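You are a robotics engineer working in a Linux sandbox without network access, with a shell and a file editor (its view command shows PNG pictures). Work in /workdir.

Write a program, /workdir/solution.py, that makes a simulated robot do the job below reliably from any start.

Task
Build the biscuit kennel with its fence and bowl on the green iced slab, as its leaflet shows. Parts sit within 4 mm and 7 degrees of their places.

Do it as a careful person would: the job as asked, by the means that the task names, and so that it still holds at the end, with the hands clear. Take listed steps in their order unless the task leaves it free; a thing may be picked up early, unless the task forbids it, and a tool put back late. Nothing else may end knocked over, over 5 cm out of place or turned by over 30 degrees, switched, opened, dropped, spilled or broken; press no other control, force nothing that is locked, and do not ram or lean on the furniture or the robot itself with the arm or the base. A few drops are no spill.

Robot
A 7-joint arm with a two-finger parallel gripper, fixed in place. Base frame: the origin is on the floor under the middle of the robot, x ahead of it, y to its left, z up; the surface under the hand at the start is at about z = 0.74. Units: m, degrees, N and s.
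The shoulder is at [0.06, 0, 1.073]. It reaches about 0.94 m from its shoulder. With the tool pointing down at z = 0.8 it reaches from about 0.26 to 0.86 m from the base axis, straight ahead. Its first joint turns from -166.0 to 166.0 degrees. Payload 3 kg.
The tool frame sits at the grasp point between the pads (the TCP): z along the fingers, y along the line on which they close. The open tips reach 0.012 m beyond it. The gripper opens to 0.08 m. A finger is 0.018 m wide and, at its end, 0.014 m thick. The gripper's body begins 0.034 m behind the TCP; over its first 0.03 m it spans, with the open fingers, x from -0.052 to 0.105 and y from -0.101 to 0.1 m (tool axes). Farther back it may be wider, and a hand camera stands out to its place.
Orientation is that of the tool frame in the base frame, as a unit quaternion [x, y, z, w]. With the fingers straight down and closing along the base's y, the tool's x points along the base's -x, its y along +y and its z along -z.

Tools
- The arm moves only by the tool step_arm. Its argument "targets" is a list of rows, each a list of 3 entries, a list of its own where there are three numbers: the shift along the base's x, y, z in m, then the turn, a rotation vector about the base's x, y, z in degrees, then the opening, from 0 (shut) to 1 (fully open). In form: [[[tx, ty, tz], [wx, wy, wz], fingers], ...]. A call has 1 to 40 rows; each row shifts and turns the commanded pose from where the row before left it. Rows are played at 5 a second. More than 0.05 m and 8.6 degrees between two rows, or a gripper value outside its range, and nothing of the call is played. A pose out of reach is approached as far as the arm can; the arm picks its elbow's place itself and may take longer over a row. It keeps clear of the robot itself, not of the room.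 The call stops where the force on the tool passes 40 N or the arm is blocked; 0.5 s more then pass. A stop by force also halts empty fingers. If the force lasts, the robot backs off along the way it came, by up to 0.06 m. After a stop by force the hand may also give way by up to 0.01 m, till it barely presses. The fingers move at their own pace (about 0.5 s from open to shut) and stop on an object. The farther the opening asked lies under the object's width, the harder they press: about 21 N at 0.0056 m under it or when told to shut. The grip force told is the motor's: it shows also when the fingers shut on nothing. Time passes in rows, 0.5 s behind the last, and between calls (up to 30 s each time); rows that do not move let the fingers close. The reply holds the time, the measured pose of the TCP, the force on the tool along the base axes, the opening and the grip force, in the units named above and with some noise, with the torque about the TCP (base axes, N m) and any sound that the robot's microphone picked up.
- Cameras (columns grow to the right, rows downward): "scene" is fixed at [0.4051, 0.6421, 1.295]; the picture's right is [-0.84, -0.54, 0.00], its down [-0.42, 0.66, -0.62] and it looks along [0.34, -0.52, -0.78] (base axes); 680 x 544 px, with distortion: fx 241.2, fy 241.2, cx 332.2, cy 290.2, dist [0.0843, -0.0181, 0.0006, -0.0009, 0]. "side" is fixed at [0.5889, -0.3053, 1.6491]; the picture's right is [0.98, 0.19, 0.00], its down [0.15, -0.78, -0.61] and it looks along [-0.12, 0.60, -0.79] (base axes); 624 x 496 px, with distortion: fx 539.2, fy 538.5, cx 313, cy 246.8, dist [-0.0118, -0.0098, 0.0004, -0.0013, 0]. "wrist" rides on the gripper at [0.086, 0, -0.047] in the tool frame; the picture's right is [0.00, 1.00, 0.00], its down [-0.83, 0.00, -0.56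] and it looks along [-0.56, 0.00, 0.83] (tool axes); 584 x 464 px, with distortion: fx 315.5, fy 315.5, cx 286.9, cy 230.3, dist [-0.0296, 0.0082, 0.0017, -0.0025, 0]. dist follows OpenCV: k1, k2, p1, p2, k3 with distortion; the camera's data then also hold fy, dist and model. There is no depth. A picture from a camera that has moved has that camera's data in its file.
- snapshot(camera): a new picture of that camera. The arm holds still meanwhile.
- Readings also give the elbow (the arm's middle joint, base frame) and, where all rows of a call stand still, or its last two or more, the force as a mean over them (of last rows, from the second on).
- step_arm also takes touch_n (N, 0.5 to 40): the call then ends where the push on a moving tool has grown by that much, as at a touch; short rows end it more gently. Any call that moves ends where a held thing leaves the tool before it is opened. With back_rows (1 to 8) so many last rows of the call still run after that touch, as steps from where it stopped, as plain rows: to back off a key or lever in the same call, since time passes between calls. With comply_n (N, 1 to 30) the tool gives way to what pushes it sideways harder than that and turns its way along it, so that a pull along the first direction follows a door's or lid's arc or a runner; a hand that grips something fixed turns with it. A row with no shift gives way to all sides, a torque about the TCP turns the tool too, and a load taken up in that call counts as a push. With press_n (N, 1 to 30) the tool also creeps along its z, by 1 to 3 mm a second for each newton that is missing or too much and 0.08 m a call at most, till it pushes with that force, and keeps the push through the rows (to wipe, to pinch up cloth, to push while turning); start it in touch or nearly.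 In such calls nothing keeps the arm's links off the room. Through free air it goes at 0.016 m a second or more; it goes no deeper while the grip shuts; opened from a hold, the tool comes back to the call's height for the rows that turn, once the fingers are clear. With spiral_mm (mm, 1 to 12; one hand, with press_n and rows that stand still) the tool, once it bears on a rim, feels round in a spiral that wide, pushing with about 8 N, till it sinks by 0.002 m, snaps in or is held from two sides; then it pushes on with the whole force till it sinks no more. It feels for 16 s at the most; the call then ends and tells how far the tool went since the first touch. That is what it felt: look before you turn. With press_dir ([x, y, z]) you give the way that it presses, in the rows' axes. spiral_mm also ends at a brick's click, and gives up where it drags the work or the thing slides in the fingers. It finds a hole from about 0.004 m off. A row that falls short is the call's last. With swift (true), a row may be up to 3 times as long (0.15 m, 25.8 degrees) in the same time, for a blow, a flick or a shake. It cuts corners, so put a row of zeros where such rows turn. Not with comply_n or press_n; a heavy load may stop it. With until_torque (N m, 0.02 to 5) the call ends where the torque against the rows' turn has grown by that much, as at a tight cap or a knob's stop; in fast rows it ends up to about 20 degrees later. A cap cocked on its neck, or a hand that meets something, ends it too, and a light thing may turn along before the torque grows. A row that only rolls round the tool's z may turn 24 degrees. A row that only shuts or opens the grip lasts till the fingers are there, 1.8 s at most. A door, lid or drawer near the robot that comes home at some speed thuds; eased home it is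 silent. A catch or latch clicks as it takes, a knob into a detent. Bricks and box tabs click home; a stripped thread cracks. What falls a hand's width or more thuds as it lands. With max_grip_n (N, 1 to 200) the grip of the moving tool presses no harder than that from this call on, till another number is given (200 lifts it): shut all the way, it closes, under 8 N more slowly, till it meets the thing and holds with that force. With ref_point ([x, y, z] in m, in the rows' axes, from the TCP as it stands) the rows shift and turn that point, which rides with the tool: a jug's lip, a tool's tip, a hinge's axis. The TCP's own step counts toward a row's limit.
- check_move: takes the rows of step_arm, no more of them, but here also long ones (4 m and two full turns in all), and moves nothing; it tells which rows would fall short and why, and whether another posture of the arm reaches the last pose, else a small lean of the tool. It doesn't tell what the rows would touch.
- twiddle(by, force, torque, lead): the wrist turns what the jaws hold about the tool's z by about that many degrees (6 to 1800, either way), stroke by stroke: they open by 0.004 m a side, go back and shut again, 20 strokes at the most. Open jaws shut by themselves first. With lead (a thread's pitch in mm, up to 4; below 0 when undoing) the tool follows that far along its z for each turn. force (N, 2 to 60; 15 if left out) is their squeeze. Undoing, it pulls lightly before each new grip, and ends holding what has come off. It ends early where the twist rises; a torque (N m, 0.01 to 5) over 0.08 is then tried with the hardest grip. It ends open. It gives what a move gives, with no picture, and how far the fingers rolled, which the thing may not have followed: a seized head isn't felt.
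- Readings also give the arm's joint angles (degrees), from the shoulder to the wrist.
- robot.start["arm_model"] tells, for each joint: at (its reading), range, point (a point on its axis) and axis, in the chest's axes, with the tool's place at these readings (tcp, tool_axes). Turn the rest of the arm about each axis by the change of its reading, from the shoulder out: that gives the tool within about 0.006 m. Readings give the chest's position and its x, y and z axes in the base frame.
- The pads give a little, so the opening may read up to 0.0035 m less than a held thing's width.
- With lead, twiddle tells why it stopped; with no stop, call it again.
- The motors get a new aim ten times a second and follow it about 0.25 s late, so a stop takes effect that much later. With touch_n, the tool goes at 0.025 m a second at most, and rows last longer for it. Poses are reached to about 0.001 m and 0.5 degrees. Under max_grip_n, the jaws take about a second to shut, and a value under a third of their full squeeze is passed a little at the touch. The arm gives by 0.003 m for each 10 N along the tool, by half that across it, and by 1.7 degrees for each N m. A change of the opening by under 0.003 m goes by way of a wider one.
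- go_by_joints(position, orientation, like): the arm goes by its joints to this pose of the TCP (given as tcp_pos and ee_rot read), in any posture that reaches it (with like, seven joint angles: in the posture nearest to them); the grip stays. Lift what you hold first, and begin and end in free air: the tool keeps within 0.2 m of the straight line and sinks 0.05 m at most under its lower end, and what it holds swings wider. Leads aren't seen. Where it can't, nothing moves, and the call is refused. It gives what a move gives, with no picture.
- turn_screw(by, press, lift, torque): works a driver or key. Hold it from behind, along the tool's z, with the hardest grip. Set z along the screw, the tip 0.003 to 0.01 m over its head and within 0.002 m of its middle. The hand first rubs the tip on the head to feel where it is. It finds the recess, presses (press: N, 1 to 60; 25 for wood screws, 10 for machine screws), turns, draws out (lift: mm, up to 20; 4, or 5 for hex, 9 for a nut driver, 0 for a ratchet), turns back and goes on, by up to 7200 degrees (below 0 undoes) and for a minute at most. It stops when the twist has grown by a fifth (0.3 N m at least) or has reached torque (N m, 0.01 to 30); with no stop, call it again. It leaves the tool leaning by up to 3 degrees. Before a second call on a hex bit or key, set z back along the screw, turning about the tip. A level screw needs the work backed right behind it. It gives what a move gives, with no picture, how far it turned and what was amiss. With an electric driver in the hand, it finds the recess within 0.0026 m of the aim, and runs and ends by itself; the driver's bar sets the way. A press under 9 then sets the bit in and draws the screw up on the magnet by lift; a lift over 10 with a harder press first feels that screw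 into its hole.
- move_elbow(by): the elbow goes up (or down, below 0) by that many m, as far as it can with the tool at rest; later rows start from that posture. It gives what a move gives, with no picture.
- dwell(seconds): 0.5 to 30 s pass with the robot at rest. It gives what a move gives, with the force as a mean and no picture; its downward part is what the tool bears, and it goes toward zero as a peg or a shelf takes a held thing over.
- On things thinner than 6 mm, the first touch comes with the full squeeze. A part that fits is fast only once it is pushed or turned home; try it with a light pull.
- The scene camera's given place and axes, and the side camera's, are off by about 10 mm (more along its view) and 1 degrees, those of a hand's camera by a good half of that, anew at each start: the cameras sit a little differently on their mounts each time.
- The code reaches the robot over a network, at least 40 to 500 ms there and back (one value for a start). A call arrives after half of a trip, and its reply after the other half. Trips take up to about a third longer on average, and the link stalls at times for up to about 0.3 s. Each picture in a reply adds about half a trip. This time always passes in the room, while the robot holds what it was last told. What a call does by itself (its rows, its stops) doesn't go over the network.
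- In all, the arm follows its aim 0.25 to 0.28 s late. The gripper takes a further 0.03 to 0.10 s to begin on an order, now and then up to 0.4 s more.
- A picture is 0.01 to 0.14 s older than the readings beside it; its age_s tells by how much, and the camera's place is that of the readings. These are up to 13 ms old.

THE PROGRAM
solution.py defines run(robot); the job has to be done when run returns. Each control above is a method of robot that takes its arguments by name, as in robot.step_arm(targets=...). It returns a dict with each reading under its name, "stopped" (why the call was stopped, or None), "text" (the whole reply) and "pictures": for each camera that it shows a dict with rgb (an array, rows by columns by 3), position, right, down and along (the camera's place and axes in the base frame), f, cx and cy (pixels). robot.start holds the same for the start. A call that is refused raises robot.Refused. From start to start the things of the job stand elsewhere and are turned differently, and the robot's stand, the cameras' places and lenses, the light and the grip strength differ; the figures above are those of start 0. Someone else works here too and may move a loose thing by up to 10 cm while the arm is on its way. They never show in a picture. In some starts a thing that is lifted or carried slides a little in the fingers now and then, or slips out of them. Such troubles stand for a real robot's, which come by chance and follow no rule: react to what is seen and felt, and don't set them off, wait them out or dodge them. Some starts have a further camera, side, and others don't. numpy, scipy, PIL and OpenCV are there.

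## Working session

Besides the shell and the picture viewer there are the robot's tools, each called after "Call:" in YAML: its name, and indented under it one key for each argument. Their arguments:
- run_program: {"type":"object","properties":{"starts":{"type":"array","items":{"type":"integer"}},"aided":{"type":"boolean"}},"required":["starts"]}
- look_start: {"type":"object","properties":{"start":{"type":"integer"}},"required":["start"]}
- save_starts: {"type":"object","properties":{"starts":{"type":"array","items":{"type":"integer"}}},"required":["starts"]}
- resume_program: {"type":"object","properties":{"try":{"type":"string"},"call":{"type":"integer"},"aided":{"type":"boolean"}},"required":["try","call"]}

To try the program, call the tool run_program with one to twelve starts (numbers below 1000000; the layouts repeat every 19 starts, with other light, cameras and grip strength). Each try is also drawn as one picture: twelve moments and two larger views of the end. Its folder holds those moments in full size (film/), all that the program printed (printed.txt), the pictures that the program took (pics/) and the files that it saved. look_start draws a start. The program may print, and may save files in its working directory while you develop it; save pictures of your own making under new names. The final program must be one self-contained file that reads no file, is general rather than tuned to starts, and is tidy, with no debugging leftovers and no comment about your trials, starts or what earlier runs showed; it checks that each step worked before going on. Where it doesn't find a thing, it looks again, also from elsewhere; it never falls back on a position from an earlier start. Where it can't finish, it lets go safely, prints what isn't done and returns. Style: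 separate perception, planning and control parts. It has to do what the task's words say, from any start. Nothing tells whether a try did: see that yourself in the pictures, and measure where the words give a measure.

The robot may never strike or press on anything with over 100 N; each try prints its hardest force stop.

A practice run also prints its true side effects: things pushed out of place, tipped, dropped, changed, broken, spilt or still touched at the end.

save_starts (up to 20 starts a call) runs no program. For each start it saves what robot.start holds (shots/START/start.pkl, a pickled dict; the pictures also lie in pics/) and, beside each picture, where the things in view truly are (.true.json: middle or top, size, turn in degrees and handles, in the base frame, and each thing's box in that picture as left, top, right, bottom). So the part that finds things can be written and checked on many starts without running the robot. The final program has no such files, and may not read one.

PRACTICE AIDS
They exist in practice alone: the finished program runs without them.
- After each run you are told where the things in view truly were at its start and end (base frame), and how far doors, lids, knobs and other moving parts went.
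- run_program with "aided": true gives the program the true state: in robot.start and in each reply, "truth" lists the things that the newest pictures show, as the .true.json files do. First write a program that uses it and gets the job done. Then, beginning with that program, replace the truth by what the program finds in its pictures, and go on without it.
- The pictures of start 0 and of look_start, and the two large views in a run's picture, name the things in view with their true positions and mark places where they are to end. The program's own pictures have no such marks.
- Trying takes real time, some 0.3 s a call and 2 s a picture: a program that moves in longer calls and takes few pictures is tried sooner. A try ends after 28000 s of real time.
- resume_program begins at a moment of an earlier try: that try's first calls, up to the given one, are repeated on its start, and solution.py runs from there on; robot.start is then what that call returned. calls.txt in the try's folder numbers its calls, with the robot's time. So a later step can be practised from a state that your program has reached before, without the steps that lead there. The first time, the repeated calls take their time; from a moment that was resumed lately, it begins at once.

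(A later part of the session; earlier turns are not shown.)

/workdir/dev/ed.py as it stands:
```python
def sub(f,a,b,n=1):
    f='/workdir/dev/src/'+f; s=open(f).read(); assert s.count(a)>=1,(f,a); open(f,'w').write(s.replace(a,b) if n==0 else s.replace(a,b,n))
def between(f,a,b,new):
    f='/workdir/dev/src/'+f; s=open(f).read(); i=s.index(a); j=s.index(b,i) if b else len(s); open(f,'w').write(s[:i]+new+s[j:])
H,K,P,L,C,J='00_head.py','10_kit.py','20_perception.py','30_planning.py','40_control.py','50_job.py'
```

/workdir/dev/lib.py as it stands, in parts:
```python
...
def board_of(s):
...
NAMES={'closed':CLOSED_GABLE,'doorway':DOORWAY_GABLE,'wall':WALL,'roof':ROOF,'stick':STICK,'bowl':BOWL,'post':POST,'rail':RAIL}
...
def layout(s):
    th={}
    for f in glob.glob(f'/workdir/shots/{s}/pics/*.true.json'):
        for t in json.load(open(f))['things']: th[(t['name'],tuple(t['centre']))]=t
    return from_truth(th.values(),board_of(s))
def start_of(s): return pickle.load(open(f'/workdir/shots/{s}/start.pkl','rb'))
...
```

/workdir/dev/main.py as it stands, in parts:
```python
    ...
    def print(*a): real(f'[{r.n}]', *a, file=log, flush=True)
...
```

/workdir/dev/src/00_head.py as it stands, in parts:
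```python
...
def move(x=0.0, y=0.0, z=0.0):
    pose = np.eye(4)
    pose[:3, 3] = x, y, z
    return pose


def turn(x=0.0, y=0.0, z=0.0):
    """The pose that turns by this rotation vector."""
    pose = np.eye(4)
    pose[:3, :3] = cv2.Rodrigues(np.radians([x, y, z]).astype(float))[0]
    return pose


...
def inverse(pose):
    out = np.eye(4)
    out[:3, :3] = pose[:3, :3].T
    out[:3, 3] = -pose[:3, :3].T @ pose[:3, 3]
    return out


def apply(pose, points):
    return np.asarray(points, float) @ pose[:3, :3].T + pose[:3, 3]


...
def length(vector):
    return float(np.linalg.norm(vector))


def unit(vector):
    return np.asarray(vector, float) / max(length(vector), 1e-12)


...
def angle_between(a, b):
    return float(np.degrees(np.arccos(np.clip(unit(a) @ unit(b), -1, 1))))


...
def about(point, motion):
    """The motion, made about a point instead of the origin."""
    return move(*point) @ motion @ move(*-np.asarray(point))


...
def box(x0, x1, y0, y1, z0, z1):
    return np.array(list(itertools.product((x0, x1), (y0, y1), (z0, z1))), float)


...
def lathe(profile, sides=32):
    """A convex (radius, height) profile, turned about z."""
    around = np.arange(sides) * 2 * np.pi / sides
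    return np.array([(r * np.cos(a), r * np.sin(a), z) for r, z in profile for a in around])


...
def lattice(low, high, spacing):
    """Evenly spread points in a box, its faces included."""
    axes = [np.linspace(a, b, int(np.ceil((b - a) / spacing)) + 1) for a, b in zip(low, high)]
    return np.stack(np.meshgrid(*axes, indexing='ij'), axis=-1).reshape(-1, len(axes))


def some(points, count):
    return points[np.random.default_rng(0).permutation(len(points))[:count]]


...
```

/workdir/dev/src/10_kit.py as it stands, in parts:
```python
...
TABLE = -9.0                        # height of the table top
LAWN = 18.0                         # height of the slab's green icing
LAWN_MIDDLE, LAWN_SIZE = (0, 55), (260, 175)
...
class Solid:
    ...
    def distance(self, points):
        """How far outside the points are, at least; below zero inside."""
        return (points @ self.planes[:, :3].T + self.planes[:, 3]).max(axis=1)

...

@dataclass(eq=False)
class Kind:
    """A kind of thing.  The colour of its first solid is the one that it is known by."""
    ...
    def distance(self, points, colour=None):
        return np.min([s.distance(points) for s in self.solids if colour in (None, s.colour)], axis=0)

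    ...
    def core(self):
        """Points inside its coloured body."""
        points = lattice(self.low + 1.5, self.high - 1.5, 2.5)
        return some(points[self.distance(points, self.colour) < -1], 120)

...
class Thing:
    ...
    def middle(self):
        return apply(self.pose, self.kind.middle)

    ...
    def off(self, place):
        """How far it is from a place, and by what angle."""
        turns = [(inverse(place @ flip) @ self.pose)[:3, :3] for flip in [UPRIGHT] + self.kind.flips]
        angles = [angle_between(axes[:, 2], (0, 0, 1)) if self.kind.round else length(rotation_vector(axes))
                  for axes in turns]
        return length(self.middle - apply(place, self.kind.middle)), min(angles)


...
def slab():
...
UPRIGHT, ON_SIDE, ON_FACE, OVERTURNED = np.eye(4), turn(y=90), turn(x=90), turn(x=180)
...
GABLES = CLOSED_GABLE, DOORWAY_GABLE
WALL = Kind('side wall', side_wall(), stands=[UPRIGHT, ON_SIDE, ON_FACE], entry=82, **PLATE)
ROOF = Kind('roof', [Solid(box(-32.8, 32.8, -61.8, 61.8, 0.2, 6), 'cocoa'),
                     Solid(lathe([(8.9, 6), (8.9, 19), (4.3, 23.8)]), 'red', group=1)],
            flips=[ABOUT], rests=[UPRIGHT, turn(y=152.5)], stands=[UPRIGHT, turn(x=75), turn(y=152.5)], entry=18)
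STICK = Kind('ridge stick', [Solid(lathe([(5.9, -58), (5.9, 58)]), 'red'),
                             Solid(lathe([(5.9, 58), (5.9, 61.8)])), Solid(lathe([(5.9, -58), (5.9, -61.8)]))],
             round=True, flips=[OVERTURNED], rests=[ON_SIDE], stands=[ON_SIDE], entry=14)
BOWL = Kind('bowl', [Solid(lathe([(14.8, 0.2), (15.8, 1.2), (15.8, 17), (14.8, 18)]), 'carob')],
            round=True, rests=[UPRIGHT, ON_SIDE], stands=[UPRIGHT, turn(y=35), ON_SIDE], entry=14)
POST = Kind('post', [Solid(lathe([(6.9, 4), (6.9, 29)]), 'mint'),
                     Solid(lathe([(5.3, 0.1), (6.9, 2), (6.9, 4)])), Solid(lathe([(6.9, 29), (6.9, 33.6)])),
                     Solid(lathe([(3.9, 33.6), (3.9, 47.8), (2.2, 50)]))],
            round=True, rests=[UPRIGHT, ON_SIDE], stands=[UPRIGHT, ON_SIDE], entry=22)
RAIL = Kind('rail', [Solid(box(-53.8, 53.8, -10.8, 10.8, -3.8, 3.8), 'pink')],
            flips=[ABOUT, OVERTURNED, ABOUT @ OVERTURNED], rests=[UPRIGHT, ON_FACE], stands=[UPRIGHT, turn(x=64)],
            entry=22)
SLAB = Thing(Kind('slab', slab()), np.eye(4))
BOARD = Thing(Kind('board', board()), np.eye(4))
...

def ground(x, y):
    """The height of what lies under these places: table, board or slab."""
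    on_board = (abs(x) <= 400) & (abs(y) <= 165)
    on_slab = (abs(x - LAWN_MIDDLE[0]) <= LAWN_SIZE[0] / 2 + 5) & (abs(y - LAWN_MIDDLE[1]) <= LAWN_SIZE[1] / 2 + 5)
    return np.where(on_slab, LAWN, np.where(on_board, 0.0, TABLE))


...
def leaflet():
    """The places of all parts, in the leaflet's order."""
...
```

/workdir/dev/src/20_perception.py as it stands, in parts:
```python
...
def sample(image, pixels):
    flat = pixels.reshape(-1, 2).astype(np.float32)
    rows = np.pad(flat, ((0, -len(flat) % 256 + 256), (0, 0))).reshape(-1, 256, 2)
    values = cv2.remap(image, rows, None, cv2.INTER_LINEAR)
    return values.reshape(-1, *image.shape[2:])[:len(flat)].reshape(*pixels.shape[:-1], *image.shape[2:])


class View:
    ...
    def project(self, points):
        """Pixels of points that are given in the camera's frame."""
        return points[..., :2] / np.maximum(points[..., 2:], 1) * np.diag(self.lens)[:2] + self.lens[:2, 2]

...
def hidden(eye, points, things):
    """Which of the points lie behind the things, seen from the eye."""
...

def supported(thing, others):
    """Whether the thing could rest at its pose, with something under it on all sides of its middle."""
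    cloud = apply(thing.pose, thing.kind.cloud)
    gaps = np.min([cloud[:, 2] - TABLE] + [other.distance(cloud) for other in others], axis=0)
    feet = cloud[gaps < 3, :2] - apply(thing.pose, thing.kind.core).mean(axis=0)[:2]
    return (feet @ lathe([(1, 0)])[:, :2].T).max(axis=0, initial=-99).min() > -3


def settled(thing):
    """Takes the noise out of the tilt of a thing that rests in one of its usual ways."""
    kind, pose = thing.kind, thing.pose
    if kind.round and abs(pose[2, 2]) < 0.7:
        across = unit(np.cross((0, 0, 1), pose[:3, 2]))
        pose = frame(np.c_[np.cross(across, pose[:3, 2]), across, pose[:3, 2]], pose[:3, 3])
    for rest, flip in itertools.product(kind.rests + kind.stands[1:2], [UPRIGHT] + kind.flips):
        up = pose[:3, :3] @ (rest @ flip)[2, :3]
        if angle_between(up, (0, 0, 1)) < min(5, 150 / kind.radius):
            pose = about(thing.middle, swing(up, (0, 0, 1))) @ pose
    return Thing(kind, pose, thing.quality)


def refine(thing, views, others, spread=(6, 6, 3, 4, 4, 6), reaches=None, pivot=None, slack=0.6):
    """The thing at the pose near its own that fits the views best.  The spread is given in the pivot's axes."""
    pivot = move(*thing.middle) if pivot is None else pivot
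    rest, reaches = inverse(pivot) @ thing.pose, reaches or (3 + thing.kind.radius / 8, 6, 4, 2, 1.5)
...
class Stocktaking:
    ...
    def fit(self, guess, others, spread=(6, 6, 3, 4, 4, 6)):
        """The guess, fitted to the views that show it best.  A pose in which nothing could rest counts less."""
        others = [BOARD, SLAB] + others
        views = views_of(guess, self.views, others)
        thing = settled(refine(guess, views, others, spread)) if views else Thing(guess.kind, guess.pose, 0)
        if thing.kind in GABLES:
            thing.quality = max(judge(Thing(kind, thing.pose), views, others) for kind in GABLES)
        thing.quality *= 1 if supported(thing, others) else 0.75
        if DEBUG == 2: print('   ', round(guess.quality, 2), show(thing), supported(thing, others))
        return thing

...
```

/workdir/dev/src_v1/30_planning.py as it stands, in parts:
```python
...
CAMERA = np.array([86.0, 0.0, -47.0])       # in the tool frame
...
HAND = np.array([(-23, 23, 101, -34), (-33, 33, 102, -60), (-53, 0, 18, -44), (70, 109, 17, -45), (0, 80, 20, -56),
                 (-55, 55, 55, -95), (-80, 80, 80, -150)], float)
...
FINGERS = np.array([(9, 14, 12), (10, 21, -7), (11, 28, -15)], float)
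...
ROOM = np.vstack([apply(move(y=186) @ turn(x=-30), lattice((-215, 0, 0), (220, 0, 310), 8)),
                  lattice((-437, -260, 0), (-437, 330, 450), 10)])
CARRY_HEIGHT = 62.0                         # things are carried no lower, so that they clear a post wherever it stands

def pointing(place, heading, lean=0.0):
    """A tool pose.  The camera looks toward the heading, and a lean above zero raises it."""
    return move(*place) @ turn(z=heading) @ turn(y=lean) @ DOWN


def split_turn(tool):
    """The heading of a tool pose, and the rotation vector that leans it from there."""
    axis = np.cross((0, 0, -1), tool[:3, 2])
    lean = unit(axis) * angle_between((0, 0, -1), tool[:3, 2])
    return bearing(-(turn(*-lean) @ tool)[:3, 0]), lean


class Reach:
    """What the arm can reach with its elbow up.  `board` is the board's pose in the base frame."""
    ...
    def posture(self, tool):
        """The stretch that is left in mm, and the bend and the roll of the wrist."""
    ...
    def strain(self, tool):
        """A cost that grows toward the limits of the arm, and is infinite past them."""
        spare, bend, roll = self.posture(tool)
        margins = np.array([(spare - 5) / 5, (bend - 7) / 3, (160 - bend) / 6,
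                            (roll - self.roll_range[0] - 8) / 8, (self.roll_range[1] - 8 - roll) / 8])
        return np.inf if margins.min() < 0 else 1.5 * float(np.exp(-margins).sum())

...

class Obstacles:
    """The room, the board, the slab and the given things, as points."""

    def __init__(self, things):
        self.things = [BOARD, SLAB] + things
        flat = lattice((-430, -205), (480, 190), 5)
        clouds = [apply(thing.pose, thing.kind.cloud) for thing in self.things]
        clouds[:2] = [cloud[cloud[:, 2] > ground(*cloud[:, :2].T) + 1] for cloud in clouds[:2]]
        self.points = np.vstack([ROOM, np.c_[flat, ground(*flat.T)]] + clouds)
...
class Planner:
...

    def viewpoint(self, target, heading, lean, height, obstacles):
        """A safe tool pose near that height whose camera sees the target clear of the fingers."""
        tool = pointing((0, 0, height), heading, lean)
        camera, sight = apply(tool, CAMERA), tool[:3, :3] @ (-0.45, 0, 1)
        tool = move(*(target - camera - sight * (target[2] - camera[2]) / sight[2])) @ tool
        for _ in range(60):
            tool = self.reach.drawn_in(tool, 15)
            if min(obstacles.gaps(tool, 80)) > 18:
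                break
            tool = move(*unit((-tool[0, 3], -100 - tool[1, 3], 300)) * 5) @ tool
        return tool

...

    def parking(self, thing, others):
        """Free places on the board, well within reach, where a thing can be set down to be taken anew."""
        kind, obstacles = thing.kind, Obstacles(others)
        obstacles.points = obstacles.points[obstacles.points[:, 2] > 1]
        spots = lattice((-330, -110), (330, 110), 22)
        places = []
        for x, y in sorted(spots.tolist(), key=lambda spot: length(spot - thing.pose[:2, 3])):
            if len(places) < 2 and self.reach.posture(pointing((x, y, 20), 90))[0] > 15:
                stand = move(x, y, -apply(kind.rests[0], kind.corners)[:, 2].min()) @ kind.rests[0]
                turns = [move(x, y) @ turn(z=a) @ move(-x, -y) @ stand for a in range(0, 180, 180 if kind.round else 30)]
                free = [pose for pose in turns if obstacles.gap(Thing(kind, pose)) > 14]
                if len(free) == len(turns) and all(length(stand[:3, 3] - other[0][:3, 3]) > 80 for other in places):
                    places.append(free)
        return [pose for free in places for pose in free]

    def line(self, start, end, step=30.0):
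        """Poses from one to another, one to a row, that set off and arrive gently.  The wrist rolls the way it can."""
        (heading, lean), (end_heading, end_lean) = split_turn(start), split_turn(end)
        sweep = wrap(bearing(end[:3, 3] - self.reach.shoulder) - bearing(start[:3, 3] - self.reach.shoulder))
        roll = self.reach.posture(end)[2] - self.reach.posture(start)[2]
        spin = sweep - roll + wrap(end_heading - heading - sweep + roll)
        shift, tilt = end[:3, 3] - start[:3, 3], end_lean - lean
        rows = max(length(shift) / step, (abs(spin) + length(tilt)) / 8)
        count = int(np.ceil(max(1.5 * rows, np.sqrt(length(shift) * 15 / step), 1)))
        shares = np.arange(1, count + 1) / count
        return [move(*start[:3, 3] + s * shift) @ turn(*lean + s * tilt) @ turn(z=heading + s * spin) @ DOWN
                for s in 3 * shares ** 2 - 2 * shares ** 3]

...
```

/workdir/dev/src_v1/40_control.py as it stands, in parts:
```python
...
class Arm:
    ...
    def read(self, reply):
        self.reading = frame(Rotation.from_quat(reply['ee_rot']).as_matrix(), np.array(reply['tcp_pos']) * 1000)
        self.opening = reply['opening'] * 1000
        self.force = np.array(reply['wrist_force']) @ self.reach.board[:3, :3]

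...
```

```bash
cd /workdir/dev; cat > /tmp/edit1.py <<'EOF'
import sys; sys.path.insert(0,'/workdir/dev')
from ed import *
between(P,'def supported(','def settled(','''def supported(thing, others):
    """Whether the thing could rest at its pose: not sunk into the ground, and borne on all sides of its middle."""
    cloud = apply(thing.pose, thing.kind.cloud)
    gaps = np.min([cloud[:, 2] - TABLE] + [other.distance(cloud) for other in others], axis=0)
    feet = cloud[gaps < 3, :2] - apply(thing.pose, thing.kind.core).mean(axis=0)[:2]
    sunk = np.mean(cloud[:, 2] < ground(*cloud[:, :2].T, margin=0) - 3)
    return sunk < 0.05 and (feet @ lathe([(1, 0)])[:, :2].T).max(axis=0, initial=-99).min() > -3


def mouth_up(bowl, views):
    """The bowl, turned so that its z axis leaves its mouth: the end that looks much darker inside than at its rim."""
    if bowl.pose[2, 2] < 0:
        bowl = Thing(BOWL, bowl.pose @ about(BOWL.middle, OVERTURNED), bowl.quality)
    rim, mouth = lathe([(13.6, 18), (14.2, 18)]), lathe([(4, 18), (8, 18)])
    votes = 0
    for view, side in itertools.product(views, (1, -1)):
        pose = inverse(view.camera) @ bowl.pose @ (UPRIGHT if side > 0 else about(BOWL.middle, OVERTURNED))
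        if angle_between(pose[:3, 2], -pose[:3, 3]) < 60:
            inner, outer = (np.median(sample(view.rgb, view.project(apply(pose, ring)))) for ring in (mouth, rim))
            votes += side * (1 if inner < 0.5 * outer + 0.004 else -1)
    return bowl if votes >= 0 else Thing(BOWL, bowl.pose @ about(BOWL.middle, OVERTURNED), bowl.quality)


''')
sub(P,'''        thing.quality *= 1 if supported(thing, others) else 0.75
''','''        if thing.kind is BOWL:
            thing = mouth_up(thing, views)
        thing.quality *= 1 if supported(thing, others) else 0.7
''')
between(K,'def ground(','@dataclass(eq=False)\nclass Seat','''def off_slab(x, y):
    """How far these places are from the slab, seen from above; below zero on it."""
    return np.maximum(abs(x - LAWN_MIDDLE[0]) - LAWN_SIZE[0] / 2, abs(y - LAWN_MIDDLE[1]) - LAWN_SIZE[1] / 2)


def ground(x, y, margin=5):
    """The height of what lies under these places: table, board or slab, the slab with a margin around it."""
    return np.where(off_slab(x, y) <= margin, LAWN, np.where((abs(x) <= 400) & (abs(y) <= 165), 0.0, TABLE))


''')
between(L,'class Obstacles:','    def viewpoint(','''@cache
def fixtures():
    """Points on what stays where it is: the room, the table, the board and the slab."""
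    flat = lattice((-430, -205), (480, 190), 5)
    raised = np.vstack([BOARD.kind.cloud, SLAB.kind.cloud])
    return np.vstack([ROOM, np.c_[flat, ground(*flat.T)], raised[raised[:, 2] > ground(*raised[:, :2].T, 2) + 1]])


def within(points, low, high):
    return points[((points > low) & (points < high)).all(axis=1)]


def hand_gaps(points, opening, stroke=0.0):
    """The room that points in the tool frame leave around the fingers, which close by the stroke, and the hand."""
    x, y, z = within(points, (-110, -130, -260), (140, 130, 40)).T[:, :, None]
    half, thick, tip = FINGERS.T
    around_fingers = abs(x) - half, np.maximum((opening - stroke) / 2 - abs(y), abs(y) - opening / 2 - thick), z - tip
    back, front, wide, end = HAND.T
    around_hand = np.maximum(back - x, x - front), abs(y) - wide, z - end
    return [float(np.sqrt(sum(np.maximum(d, 0) ** 2 for d in outside).min(initial=900)))
            for outside in (around_fingers, around_hand)]


def crowding(at_fingers, at_hand):
    """A cost that grows as the hand comes close to something, and is infinite where it is too close."""
    if at_fingers < 1.2 or at_hand < 4:
        return np.inf
    return float(2 * np.exp(-(at_fingers - 1.2) / 2) + 3 * np.exp(-(at_hand - 4) / 4))


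class Obstacles:
    """The fixtures and the given things, as points."""

    def __init__(self, things):
        self.things = [BOARD, SLAB] + things
        self.points = np.vstack([fixtures()] + [apply(thing.pose, thing.kind.cloud) for thing in things])

    def gaps(self, tool, opening, stroke=0.0):
        """The room left around the fingers and around the rest of the hand."""
        at_fingers, at_hand = hand_gaps(apply(inverse(tool), self.points), opening, stroke)
        tips = apply(tool, box(-9, 9, -opening / 2 - 14, opening / 2 + 14, 12, 12))
        return min(at_fingers, (tips[:, 2] - ground(*tips[:, :2].T)).min()), at_hand

    def gap(self, thing):
        """The room left around a thing."""
        points = within(apply(inverse(thing.pose), self.points), thing.kind.low - 30, thing.kind.high + 30)
        return float(thing.kind.distance(points).min(initial=30))


@dataclass
class Hold:
    """A way to hold a part."""
    cost: float
    pose: np.ndarray                # the tool in the part's frame
    width: float                    # of the part between the pads

    def opening(self, play):
        return min(self.width + play, 80)


def usual_holds(kind):
    """Holds for a part that stands as it came, each as its cost and its pose, and the part's width there."""
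    if kind in GABLES:
        return [(abs(a) / 20 + abs(x) / 20 + (z > 81), pointing((x, 0, z), 0, a)) for a in LEANS[:11]
                for x, z in ((0, 81), (0, 88), (12, 81), (-12, 81), (24, 73), (-24, 73))], 8
    if kind is WALL:
        return [(abs(a) / 20 + abs(x) / 12, pointing((x, 0, 52), 0, a))
                for a in LEANS + (-45,) for x in (0, -18, 18, -36, 36)], 8
    if kind is ROOF:
        return [(abs(a) / 20 + back / 2, turn(z=heading) @ pointing((back, 0, knob_height(a)), 0, a) @ move(z=-2.5))
                for a in LEANS for heading in range(0, 180, 15) for back in ((0, 4) if a > 30 else (0,))], 18
    if kind is STICK:
        return [(abs(a) / 20 + up / 10 + abs(x) / 12, ON_SIDE.T @ pointing((x, 0, up), 0, a))
                for a in LEANS[:9] for up in (6, 8.5, 10) for x in (0, 20, -20, 40, -40)], 12
    if kind is BOWL:
        return [(abs(a) / 20 + z / 6, pointing((0, 0, z), 0, a) @ move(z=-2.5))
                for a in LEANS + (55, 65) for z in (17.5, 20, 22)], 32
    if kind is POST:
        return [(abs(a) / 25 + z / 20, pointing((0, 0, z), 0, a) @ move(z=-2.5 - back))
                for a in LEANS + (52, 60, 68, 76) for z, back in ((27, 0), (33, 0), (28, 5))], 14
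    return [(abs(a) / 20 + up / 6 + abs(x) / 14, pointing((x, 0, up), 0, a))
            for a in LEANS[:9] for up in (3, 6.5, 9.5) for x in (0, 14, -14, 28, -28, 42, -42)], 22


def knob_height(lean):
    return 8 + 9.5 * np.cos(np.radians(lean)) + 9 * abs(np.sin(np.radians(lean)))


def tip_holds(lying, sites, width, depths, leans):
    """Holds for a part that lies low in a certain turn.  The pads reach a depth under a site with their lowest end."""
    found = []
    for site, depth, lean, heading in itertools.product(sites, depths, leans, (0, 180)):
        tool = pointing((0, 0, 0), heading, lean)
        lowest = apply(tool, (-9 * np.sign(lean), 0, 12))
        place = apply(lying, site) - lowest - (0, 0, depth)
        cost = 3 + (max(depths) - depth) / 2 + abs(apply(lying, np.subtract(site, sites[0]))[0]) / 30
        found.append(Hold(cost, lying.T @ move(*place) @ tool, width))
    return found


def fallen_holds(kind):
    """Holds for a part that has fallen over."""
    steep = 0, -22, 30, 38, 45, 52, 60
    if kind in GABLES:
        return tip_holds(ON_FACE, [(46.5, 3.8, 34.3), (-46.5, 3.8, 34.3)], 68.2, (5, 2.5), steep)
    if kind is WALL:
        return tip_holds(ON_FACE, [(x, 3.8, 31) for x in (0, 22, -22, 50, -50)], 61.6, (5, 2.5), steep)
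    if kind is ROOF:
        return [hold for lying, z in ((turn(z=90), 6), (turn(z=90) @ OVERTURNED, 0))
                for hold in tip_holds(lying, [(0, y, z) for y in (0, 45, -45)], 65.6, (4.2, 2.5), steep)]
    if kind is POST:
        return tip_holds(ON_SIDE, [(0, 0, 28)], 14, (5.4, 3.5), steep)
    if kind is BOWL:
        return tip_holds(ON_SIDE, [(0, 0, 9)], 32, (9, 5), steep) + tip_holds(OVERTURNED, [(0, 0, 0)], 32, (12,), steep)
    if kind is RAIL:
        return tip_holds(ON_FACE, [(x, 10.8, 0) for x in (0, 20, -20, 40, -40)], 8, (10,), (0, 20, -20))
    return []


@cache
def holds(kind):
    """All ways to hold a kind of part that keep the hand clear of it, the cheapest first."""
    ways, width = usual_holds(kind)
    found = [Hold(cost, pose, width) for cost, pose in ways] + fallen_holds(kind)
    for hold in found:
        hold.cost += crowding(*hand_gaps(apply(inverse(hold.pose), kind.cloud), hold.opening(PICKING_PLAY)))
    return sorted((hold for hold in found if hold.cost < np.inf), key=lambda hold: hold.cost)


def equals(kind, pose, cost=0.0, leaning=False):
    """The poses that are as good as this one, with their costs.  A gable may lean a little in its rack or clips."""
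    poses = [pose @ flip for flip in [UPRIGHT] + kind.flips]
    if kind.round:
        poses = [one @ turn(z=spin) for one in poses for spin in range(0, 360, 15)]
    leaning = leaning and kind in GABLES and pose[2, 2] > 0.98
    tilts = (0, 1.5, -1.5, 3, -3, 4.5, -4.5, 6, -6, 7, -7, 8, -8) if leaning else (0,)
    return [(cost + 0.5 * abs(tilt), one @ turn(x=tilt)) for tilt in tilts for one in poses]


def in_the_way(thing, others):
    """Those of the other things that are in a thing's place or over it, the highest first."""
    column = np.vstack([apply(move(z=z) @ thing.pose, some(thing.kind.cloud, 600)) for z in range(0, 140, 3)])
    met = [other for other in others if length((other.middle - thing.middle)[:2]) < 160
           and other.distance(column).min() < -2]
    return sorted(met, key=lambda other: -other.middle[2])


def without(things, thing):
    return [other for other in things if other is not thing]


@dataclass
class Transfer:
    """How to take a thing and where to put it."""
    cost: float
    thing: Thing
    hold: Hold
    pick: np.ndarray                # the tool in the frame of the thing as it stands
    opening: float
    place: np.ndarray               # the part in the board frame
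    seat: Seat = None               # none if the part is only set down


class Planner:
    def __init__(self, reach):
        self.reach = reach

    # ---- What to move next

    def next_transfer(self, seat, movable, things):
        """The transfer that fills the seat or, failing that, helps toward it."""
        return next(filter(None, self.proposals(seat, movable, things)), None)

    def proposals(self, seat, movable, things):
        def to_seat(part, others):
            places = equals(seat.kind, move(z=seat.drop) @ seat.pose, leaning=True)
            return self.transfer(part, places, others, seat)

        def blockers(part):
            rest = without(movable, part)
            return in_the_way(part, rest) + in_the_way(Thing(seat.kind, seat.pose), rest)

        def aside(thing):
            return self.set_aside(thing, without(things, thing))

        parts = sorted((thing for thing in movable if thing.kind is seat.kind),
                       key=lambda part: (len(blockers(part)), part.off(seat.pose)[0]))
        for part in parts:
            for blocker in blockers(part):
                yield from map(aside, in_the_way(blocker, without(movable, blocker)) + [blocker])
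            yield to_seat(part, without(things, part))
        for way in (to_seat, self.set_aside):
            for part in parts:
                others = without(things, part)
                yield way(part, others) if way is not to_seat else None
                for neighbour in sorted(without(movable, part), key=lambda t: length(t.middle - part.middle))[:4]:
                    if way(part, without(others, neighbour)):
                        yield aside(neighbour)

    def set_aside(self, thing, others):
        """The best way to set a thing down at a free place, in the handiest turn that it can be brought into."""
        plans = (self.transfer(thing, self.parking(thing, stand, others), others) for stand in thing.kind.stands)
        return next(filter(None, plans), None)

    def unload(self, held, hold, tool, others):
        """A free place where the thing in the fingers can be set down as it is held, or None."""
        thing, obstacles = Thing(held.kind, tool @ held.pose), Obstacles(others)
        hold = Hold(0, inverse(held.pose), hold.width)
        for stand in held.kind.stands:
            _, place = self.putting(held.kind, self.parking(thing, stand, others), hold, obstacles)
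            if place is not None:
                return place
        return None

    def parking(self, thing, stand, others):
        """Free places on the board for a thing in a certain turn, with their costs.

        A turn that is only a step toward a handier one is best faced so that the next hold comes from the robot's side.
        """
        kind, obstacles = thing.kind, Obstacles(others)
        obstacles.points = obstacles.points[obstacles.points[:, 2] > 1]
        corners = apply(stand, kind.corners - kind.middle)
        stand_at = move(z=-corners[:, 2].min()) @ stand @ move(*-kind.middle)
        handier = [other for other, this in zip(kind.stands, kind.stands[1:]) if this is stand]
        found = []
        for spot in lattice((-340, -140, 0), (340, 140, 0), 20):
            away = length((spot - thing.middle)[:2])
            if away < 40 or off_slab(*spot[:2]) < 45 or self.reach.posture(pointing(spot + (0, 0, 20), 90))[0] < 40:
                continue
            inward = unit((self.reach.shoulder - spot) * (1, 1, 0))
            for heading in range(0, 1 if kind.round and stand is UPRIGHT else 360 if handier else 180, 30):
                pose = move(*spot) @ turn(z=heading) @ stand_at
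                if (ground(*apply(pose, kind.corners)[:, :2].T) == 0).all():
                    gap = obstacles.gap(Thing(kind, pose))
                    facing = sum(1 - inward @ pose[:3, :3] @ other[2, :3] for other in handier)
                    found += [(away / 300 + (30 - gap) / 8 + facing, pose)] * (gap > 10)
        chosen = []
        for cost, pose in sorted(found, key=lambda entry: entry[0]):
            if len(chosen) < 10 and all(np.any(np.array(Thing(kind, pose).off(other)) > (70, 40)) for _, other in chosen):
                chosen.append((cost, pose))
        return [equal for cost, pose in chosen for equal in equals(kind, pose, cost)]

    # ---- How to hold it

    def cheapest(self, kind, poses, hold, obstacles, opening, heights):
        """Of these poses of a part, the one at which the hand holds it with the least trouble, and its cost."""
        ranked = []
        for cost, pose in poses:
            tool = pose @ hold.pose
            if tool[2, 2] < -0.17 and abs(tool[2, 1]) < 0.75:
                cost += (angle_between(tool[:3, 2], (0, 0, -1)) / 40) ** 2 + abs(self.reach.posture(tool)[2] + 20) / 400
                ranked.append((cost + max(self.reach.strain(move(z=z) @ tool) for z in heights), pose))
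        best = np.inf, None
        for cost, pose in sorted(ranked, key=lambda entry: entry[0]):
            if cost >= best[0]:
                break
            tool = pose @ hold.pose
            cost += crowding(*obstacles.gaps(tool, opening(tool), opening(tool) - hold.width - 4))
            if cost < best[0]:
                eye = apply(tool, CAMERA + (0, 0, -40))
                cost += 3 * hidden(eye, apply(pose, kind.core[:12]), obstacles.things).mean()
                best = min(best, (cost, pose), key=lambda entry: entry[0])
        return best

    def putting(self, kind, places, hold, obstacles):
        return self.cheapest(kind, places, hold, obstacles, lambda _: hold.opening(LEAVING_PLAY), (0, kind.entry))

    def transfer(self, thing, places, others, seat=None):
        """The best way to bring a thing to one of the places, or None."""
        kind, obstacles, best = thing.kind, Obstacles(others), None
        stands = equals(kind, thing.pose, leaning=True)
        for hold in holds(kind):
            limit = best.cost if best else np.inf
            if hold.cost >= limit:
                break

            def opening(tool):
                off_centre = (inverse(tool) @ thing.pose @ np.r_[0, 0, hold.pose[2, 3], 1])[1]
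                return hold.opening(PICKING_PLAY + (2 * abs(off_centre) if kind in GABLES else 0))

            taking, stand = self.cheapest(kind, stands, hold, obstacles, opening, (0, 20))
            if hold.cost + taking < limit:
                putting, place = self.putting(kind, places, hold, obstacles)
                if hold.cost + taking + putting < limit:
                    tool = stand @ hold.pose
                    best = Transfer(hold.cost + taking + putting, thing, hold, inverse(thing.pose) @ tool,
                                    opening(tool), place, seat)
        return best

    # ---- Where to look from, and how to get there

''')
between(L,'    def parking(self, thing, others):','    def line(','')
sub(L,'''CARRY_HEIGHT = 62.0 ''','''LEANS = 0, 8, -8, 16, -16, 24, -24, 32, -32, 39, -39, 45
PICKING_PLAY, LEAVING_PLAY = 14, 9          # how much wider than a part the fingers open
CARRY_HEIGHT = 62.0 ''')
EOF
python /tmp/edit1.py; cat > t5.py <<'E'
from lib import *
import lib
if os.environ.get('OLD'):
    for f in sorted(glob.glob('/workdir/dev/src_v1/[0-3]*.py')): exec(compile(open(f).read(),f,'exec'),lib.__dict__)
    lib.NAMES.update({'closed':lib.CLOSED_GABLE,'doorway':lib.DOORWAY_GABLE,'wall':lib.WALL,'roof':lib.ROOF,'stick':lib.STICK,'bowl':lib.BOWL,'post':lib.POST,'rail':lib.RAIL})
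from lib import *
OLD=os.environ.get('OLD')
for s in map(int,sys.argv[1:]):
    R=Reach(start_of(s)); R.board=board_of(s); P=Planner(R); loose=layout(s); placed=[]; t00=time.time()
    for seat in leaflet():
        t0=time.time(); c=sorted([t for t in loose if t.kind is seat.kind],key=lambda t:t.off(seat.pose)[0])
        if not c: print(s,'  none',seat.name); continue
        if OLD:
            for t in c:
                pl=P.transfer(t,[move(z=seat.drop)@seat.pose],[x for x in loose if x is not t]+placed)
                if pl: break
        else: pl=P.next_transfer(seat,loose,loose+placed)
        if pl is None: print(s,'  NO PLAN',seat.name,c[0].pose[:3,3]); loose.remove(c[0])
        else:
            t=pl.thing; H=pl.hold if OLD else pl.hold.pose; a=t.pose@pl.pick; b=pl.place@H
            f=lambda T:f"h {split_turn(T)[0]:4.0f} lean {length(split_turn(T)[1]):2.0f}"
            print(f"{s} {seat.name:11s} {t.pose[:2,3].round()} {H[:3,3].round()+0} {f(a)} | {f(b)} op {pl.opening:.0f} {'' if OLD or pl.seat else 'PARK '+t.kind.name} # {pl.cost:4.1f} {time.time()-t0:.1f}s")
            loose.remove(t if t.kind is seat.kind else c[0])
        placed.append(Thing(seat.kind,seat.pose))
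E
(OLD=1 python t5.py $(seq 0 18) > /tmp/old.txt 2>&1 &  python t5.py $(seq 0 18) > /tmp/new.txt 2>&1; wait); diff <(cut -d'#' -f1 /tmp/old.txt) <(cut -d'#' -f1 /tmp/new.txt) | grep '^[<>]' | sort -k2,2n -k3,4 -s | head -120; grep -c . /tmp/new.txt; awk -F'#' '{split($2,a," "); if (a[1]>7 || a[2]+0>8) print}' /tmp/new.txt
```

```text
< 0 post 2      [  52. -177.] [ 1.  0. 35.] h   92 lean  8 | h  120 lean  8 op 28  
> 0 post 2      [  52. -177.] [ 1.  0. 35.] h   77 lean  8 | h  135 lean  8 op 28  
< 0 post 3      [ -16. -189.] [ 1.  0. 35.] h   82 lean  8 | h  150 lean  8 op 28  
> 0 post 3      [ -16. -189.] [ 1.  0. 35.] h  112 lean  8 | h   30 lean  8 op 28  
< 0 ridge stick [270. -25.] [-8.  0.  0.] h   -0 lean  0 | h   90 lean  0 op 26  
> 0 ridge stick [270. -25.] [-10.   0.   0.] h   -0 lean  0 | h   90 lean  0 op 26  
< 1 ridge stick [269. -25.] [-8.  0.  0.] h   -0 lean  0 | h   90 lean  0 op 26  
> 1 ridge stick [269. -25.] [-10.   0.   0.] h   -0 lean  0 | h   90 lean  0 op 26  
< 1 right roof  [320.  85.] [ 0.  0. 21.] h   90 lean  8 | h   87 lean 36 op 32  
> 1 right roof  [320.  85.] [ 0.  0. 21.] h   45 lean  8 | h   43 lean 30 op 32  
< 2 left roof   [214.  85.] [ 0.  0. 21.] h   90 lean  8 | h   93 lean 36 op 32  
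> 2 left roof   [214.  85.] [ 0.  0. 21.] h  120 lean  8 | h  122 lean 32 op 32  
< 2 ridge stick [270. -26.] [-8.  0.  0.] h   -0 lean  0 | h   90 lean  0 op 26  
> 2 ridge stick [270. -26.] [-10.   0.   0.] h   -0 lean  0 | h   90 lean  0 op 26  
< 2 right roof  [361.  70.] [ 0. -1. 23.] h   46 lean 24 | h   82 lean 42 op 32  
> 2 right roof  [361.  70.] [ 0. -1. 22.] h   61 lean 16 | h  100 lean 42 op 32  
< 3 post 2      [  41. -190.] [ 1.  0. 35.] h   76 lean  8 | h   45 lean  8 op 28  
> 3 post 2      [  41. -190.] [ 1.  0. 35.] h   76 lean  8 | h  135 lean  8 op 28  
< 3 ridge stick [269. -25.] [-8.  0.  0.] h   -0 lean  0 | h   90 lean  0 op 26  
> 3 ridge stick [269. -25.] [-10.   0.   0.] h   -0 lean  0 | h   90 lean  0 op 26  
< 3 right roof  [330.  61.] [ 0.  0. 21.] h   10 lean  8 | h   -0 lean 27 op 32  
> 3 right roof  [330.  61.] [ 0.  0. 20.] h   85 lean  0 | h   75 lean 35 op 32  
< 4 post 2      [158.  63.] [ 0.  0. 36.] h   84 lean  0 | h  120 lean  0 op 28  
> 4 post 2      [158.  63.] [ 0.  0. 36.] h    9 lean  0 | h  120 lean  0 op 28  
< 4 ridge stick [270. -26.] [-8.  0.  0.] h   -0 lean  0 | h   90 lean  0 op 26  
> 4 ridge stick [270. -26.] [-10.   0.   0.] h   -0 lean  0 | h   90 lean  0 op 26  
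< 5 ridge stick [270. -26.] [-8.  0.  0.] h   -0 lean  0 | h   90 lean  0 op 26  
> 5 ridge stick [270. -26.] [-10.   0.   0.] h   -0 lean  0 | h   90 lean  0 op 26  
< 6 post 2      [ 144. -132.] [ 0.  0. 36.] h   83 lean  0 | h  120 lean  0 op 28  
> 6 post 2      [ 144. -132.] [ 0.  0. 36.] h   98 lean  0 | h  120 lean  0 op 28  
< 6 post 3      [ -29. -140.] [ 0.  0. 36.] h  120 lean  0 | h  135 lean  0 op 28  
> 6 post 3      [ -29. -140.] [ 0.  0. 36.] h  135 lean  0 | h  135 lean  0 op 28  
< 6 ridge stick [269. -25.] [-8.  0.  0.] h   -0 lean  0 | h   90 lean  0 op 26  
> 6 ridge stick [269. -25.] [-10.   0.   0.] h   -0 lean  0 | h   90 lean  0 op 26  
< 7 post 1      [-170. -116.] [-2.  0. 35.] h -143 lean 16 | h  120 lean 16 op 28  
> 7 post 1      [-170. -116.] [-2.  0. 35.] h  -98 lean 16 | h  120 lean 16 op 28  
< 7 post 2      [-151. -159.] [ 0.  0. 36.] h  100 lean  0 | h  120 lean  0 op 28  
> 7 post 2      [-151. -159.] [ 0.  0. 36.] h  115 lean  0 | h  120 lean  0 op 28  
< 7 post 4      [-341.  -75.] [-1.  0. 35.] h  167 lean  8 | h   60 lean  8 op 28  
> 7 post 4      [-341.  -75.] [-1.  0. 35.] h -178 lean  8 | h   60 lean  8 op 28  
< 7 ridge stick [269. -25.] [-8.  0.  0.] h   -0 lean  0 | h   90 lean  0 op 26  
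> 7 ridge stick [269. -25.] [-10.   0.   0.] h   -0 lean  0 | h   90 lean  0 op 26  
< 8 post 3      [-180. -112.] [ 0.  0. 36.] h  122 lean  0 | h  135 lean  0 op 28  
> 8 post 3      [-180. -112.] [ 0.  0. 36.] h  137 lean  0 | h  135 lean  0 op 28  
< 8 ridge stick [270. -26.] [-8.  0.  0.] h   -0 lean  0 | h   90 lean  0 op 26  
> 8 ridge stick [270. -26.] [-10.   0.   0.] h   -0 lean  0 | h   90 lean  0 op 26  
< 9 post 1      [   3. -105.] [-2.  0. 35.] h  156 lean 16 | h  120 lean 16 op 28  
> 9 post 1      [   3. -105.] [-2.  0. 35.] h  141 lean 16 | h  120 lean 16 op 28  
< 9 ridge stick [269. -26.] [-8.  0.  0.] h   -0 lean  0 | h   90 lean  0 op 26  
> 9 ridge stick [269. -26.] [-10.   0.   0.] h   -0 lean  0 | h   90 lean  0 op 26  
< 10 back gable  [-270.  115.] [ 0.  0. 88.] h -179 lean 18 | h   -0 lean 16 op 46  
> 10 back gable  [-270.  115.] [-12.   0.  81.] h -179 lean 18 | h -180 lean 16 op 45  
< 10 post 4      [-295. -175.] [-3.  0. 35.] h -171 lean 24 | h  120 lean 24 op 28  
> 10 post 4      [-295. -175.] [ 2.  0. 35.] h   99 lean 16 | h -135 lean 16 op 28  
< 10 ridge stick [270. -26.] [-8.  0.  0.] h   -0 lean  0 | h   90 lean  0 op 26  
> 10 ridge stick [270. -26.] [-10.   0.   0.] h   -0 lean  0 | h   90 lean  0 op 26  
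< 11 left roof   [215.  85.] [ 0.  0. 21.] h  180 lean  8 | h  180 lean 27 op 32  
> 11 left roof   [215.  85.] [ 0.  0. 20.] h  150 lean  0 | h  150 lean 35 op 32  
< 11 post 1      [156.  75.] [-2.  0. 35.] h  154 lean 16 | h  165 lean 16 op 28  
> 11 post 1      [156.  75.] [-2.  0. 35.] h  169 lean 16 | h  165 lean 16 op 28  
< 11 ridge stick [269. -26.] [-8.  0.  0.] h   -0 lean  0 | h   90 lean  0 op 26  
> 11 ridge stick [269. -26.] [-10.   0.   0.] h   -0 lean  0 | h   90 lean  0 op 26  
< 12 ridge stick [270. -26.] [-8.  0.  0.] h   -0 lean  0 | h   90 lean  0 op 26  
> 12 ridge stick [270. -26.] [-10.   0.   0.] h   -0 lean  0 | h   90 lean  0 op 26  
< 12 right roof  [336.  70.] [-1. -1. 23.] h   51 lean 24 | h   54 lean 30 op 32  
> 12 right roof  [336.  70.] [ 1.  1. 23.] h -144 lean 24 | h -140 lean 24 op 32  
< 13 left roof   [214.  85.] [ 0.  0. 21.] h   90 lean  8 | h   93 lean 36 op 32  
> 13 left roof   [214.  85.] [ 0.  0. 21.] h  120 lean  8 | h  122 lean 32 op 32  
< 13 post 2      [-161.   -7.] [-1.  0. 35.] h   66 lean  8 | h  105 lean  8 op 28  
> 13 post 2      [-161.   -7.] [-2.  0. 35.] h   21 lean 16 | h  120 lean 16 op 28  
< 13 ridge stick [270. -26.] [-8.  0.  0.] h   -0 lean  0 | h   90 lean  0 op 26  
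> 13 ridge stick [270. -26.] [-10.   0.   0.] h   -0 lean  0 | h   90 lean  0 op 26  
< 14 post 2      [-131. -131.] [ 0.  0. 36.] h  114 lean  0 | h  120 lean  0 op 28  
> 14 post 2      [-131. -131.] [ 0.  0. 36.] h  129 lean  0 | h  120 lean  0 op 28  
< 14 ridge stick [270. -25.] [-8.  0.  0.] h   -0 lean  0 | h   90 lean  0 op 26  
> 14 ridge stick [270. -25.] [-10.   0.   0.] h   -0 lean  0 | h   90 lean  0 op 26  
< 15 post 4      [-307.  -76.] [ 0.  0. 36.] h  141 lean  0 | h   60 lean  0 op 28  
> 15 post 4      [-307.  -76.] [ 0.  0. 36.] h  156 lean  0 | h   60 lean  0 op 28  
< 15 ridge stick [270. -26.] [-8.  0.  0.] h   -0 lean  0 | h   90 lean  0 op 26  
> 15 ridge stick [270. -26.] [-10.   0.   0.] h   -0 lean  0 | h   90 lean  0 op 26  
< 16 left roof   [214.  85.] [ 0.  0. 21.] h   90 lean  8 | h   93 lean 36 op 32  
> 16 left roof   [214.  85.] [ 0.  0. 21.] h  120 lean  8 | h  122 lean 32 op 32  
< 16 ridge stick [270. -26.] [-8.  0.  0.] h -180 lean  0 | h   90 lean  0 op 26  
> 16 ridge stick [270. -26.] [-10.   0.   0.] h -180 lean  0 | h   90 lean  0 op 26  
< 16 right roof  [320.  85.] [ 0. -1. 22.] h   60 lean 16 | h   56 lean 30 op 32  
> 16 right roof  [320.  85.] [ 0.  0. 22.] h   45 lean 16 | h   42 lean 26 op 32  
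< 17   NO PLAN right roof [334.82  59.38  -0.1 ]
< 17 back gable  [-270.  115.] [ 0.  0. 88.] h -179 lean 11 | h   -0 lean  8 op 46  
> 17 back gable  [-270.  115.] [ 0.  0. 88.] h -180 lean 11 | h   -0 lean  9 op 43  
< 17 left roof   [215.  85.] [ 1.  1. 23.] h -120 lean 24 | h -113 lean 51 op 32  
> 17 left roof   [215.  85.] [ 0.  1. 23.] h -105 lean 24 | h  -97 lean 47 op 32  
< 17 ridge stick [270. -25.] [-8.  0.  0.] h   -0 lean  0 | h   90 lean  0 op 26  
> 17 ridge stick [270. -25.] [-10.   0.   0.] h   -0 lean  0 | h   90 lean  0 op 26  
> 17 right roof  [335.  59.] [ 0.  2. 23.] h -132 lean 39 | h -165 lean 39 op 32 PARK roof 
< 18 left roof   [215.  85.] [ 0.  0. 21.] h   -0 lean  8 | h  180 lean 27 op 32  
> 18 left roof   [215.  85.] [ 0.  0. 20.] h  105 lean  0 | h  105 lean 35 op 32  
< 18 ridge stick [269. -26.] [-8.  0.  0.] h   -0 lean  0 | h   90 lean  0 op 26  
> 18 ridge stick [269. -26.] [-10.   0.   0.] h   -0 lean  0 | h   90 lean  0 op 26  
< 18 right roof  [320.  84.] [ 0. -1. 22.] h   60 lean 16 | h   56 lean 30 op 32  
> 18 right roof  [320.  84.] [-1. -1. 23.] h   30 lean 24 | h   26 lean 18 op 32  
266
0 bowl        [ -62. -159.] [ 0.  0. 24.] h -104 lean  8 | h  180 lean  8 op 46  #  6.3 9.1s
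0 post 1      [ 104. -137.] [-2.  0. 35.] h  151 lean 16 | h  165 lean 16 op 28  #  3.9 8.4s
1 bowl        [ -40. -184.] [ 0.  0. 24.] h -103 lean  8 | h  180 lean  8 op 46  #  6.7 8.9s
1 post 1      [-83. -76.] [-1.  0. 35.] h   43 lean  8 | h  120 lean  8 op 28  #  5.4 10.9s
5 post 1      [-58. -77.] [-1.  0. 35.] h   98 lean  8 | h  120 lean  8 op 28  #  4.3 10.0s
7 right roof  [390.  49.] [ 1.  1. 23.] h -130 lean 39 | h -143 lean 27 op 32  #  7.5 0.4s
10 back gable  [-270.  115.] [-12.   0.  81.] h -179 lean 18 | h -180 lean 16 op 45  # 10.3 1.4s
13 post 2      [-161.   -7.] [-2.  0. 35.] h   21 lean 16 | h  120 lean 16 op 28  #  3.9 8.7s
15 post 1      [ 16. -78.] [-2.  0. 35.] h  158 lean 16 | h  165 lean 16 op 28  #  4.0 10.2s
17 back gable  [-270.  115.] [ 0.  0. 88.] h -180 lean 11 | h   -0 lean  9 op 43  #  8.9 2.1s
17 right roof  [335.  59.] [ 0.  2. 23.] h -132 lean 39 | h -165 lean 39 op 32 PARK roof # 10.8 4.4s
17 bowl        [ -58. -154.] [ 1.  0. 24.] h   25 lean 32 | h  -30 lean 32 op 46  #  9.3 5.4s
```

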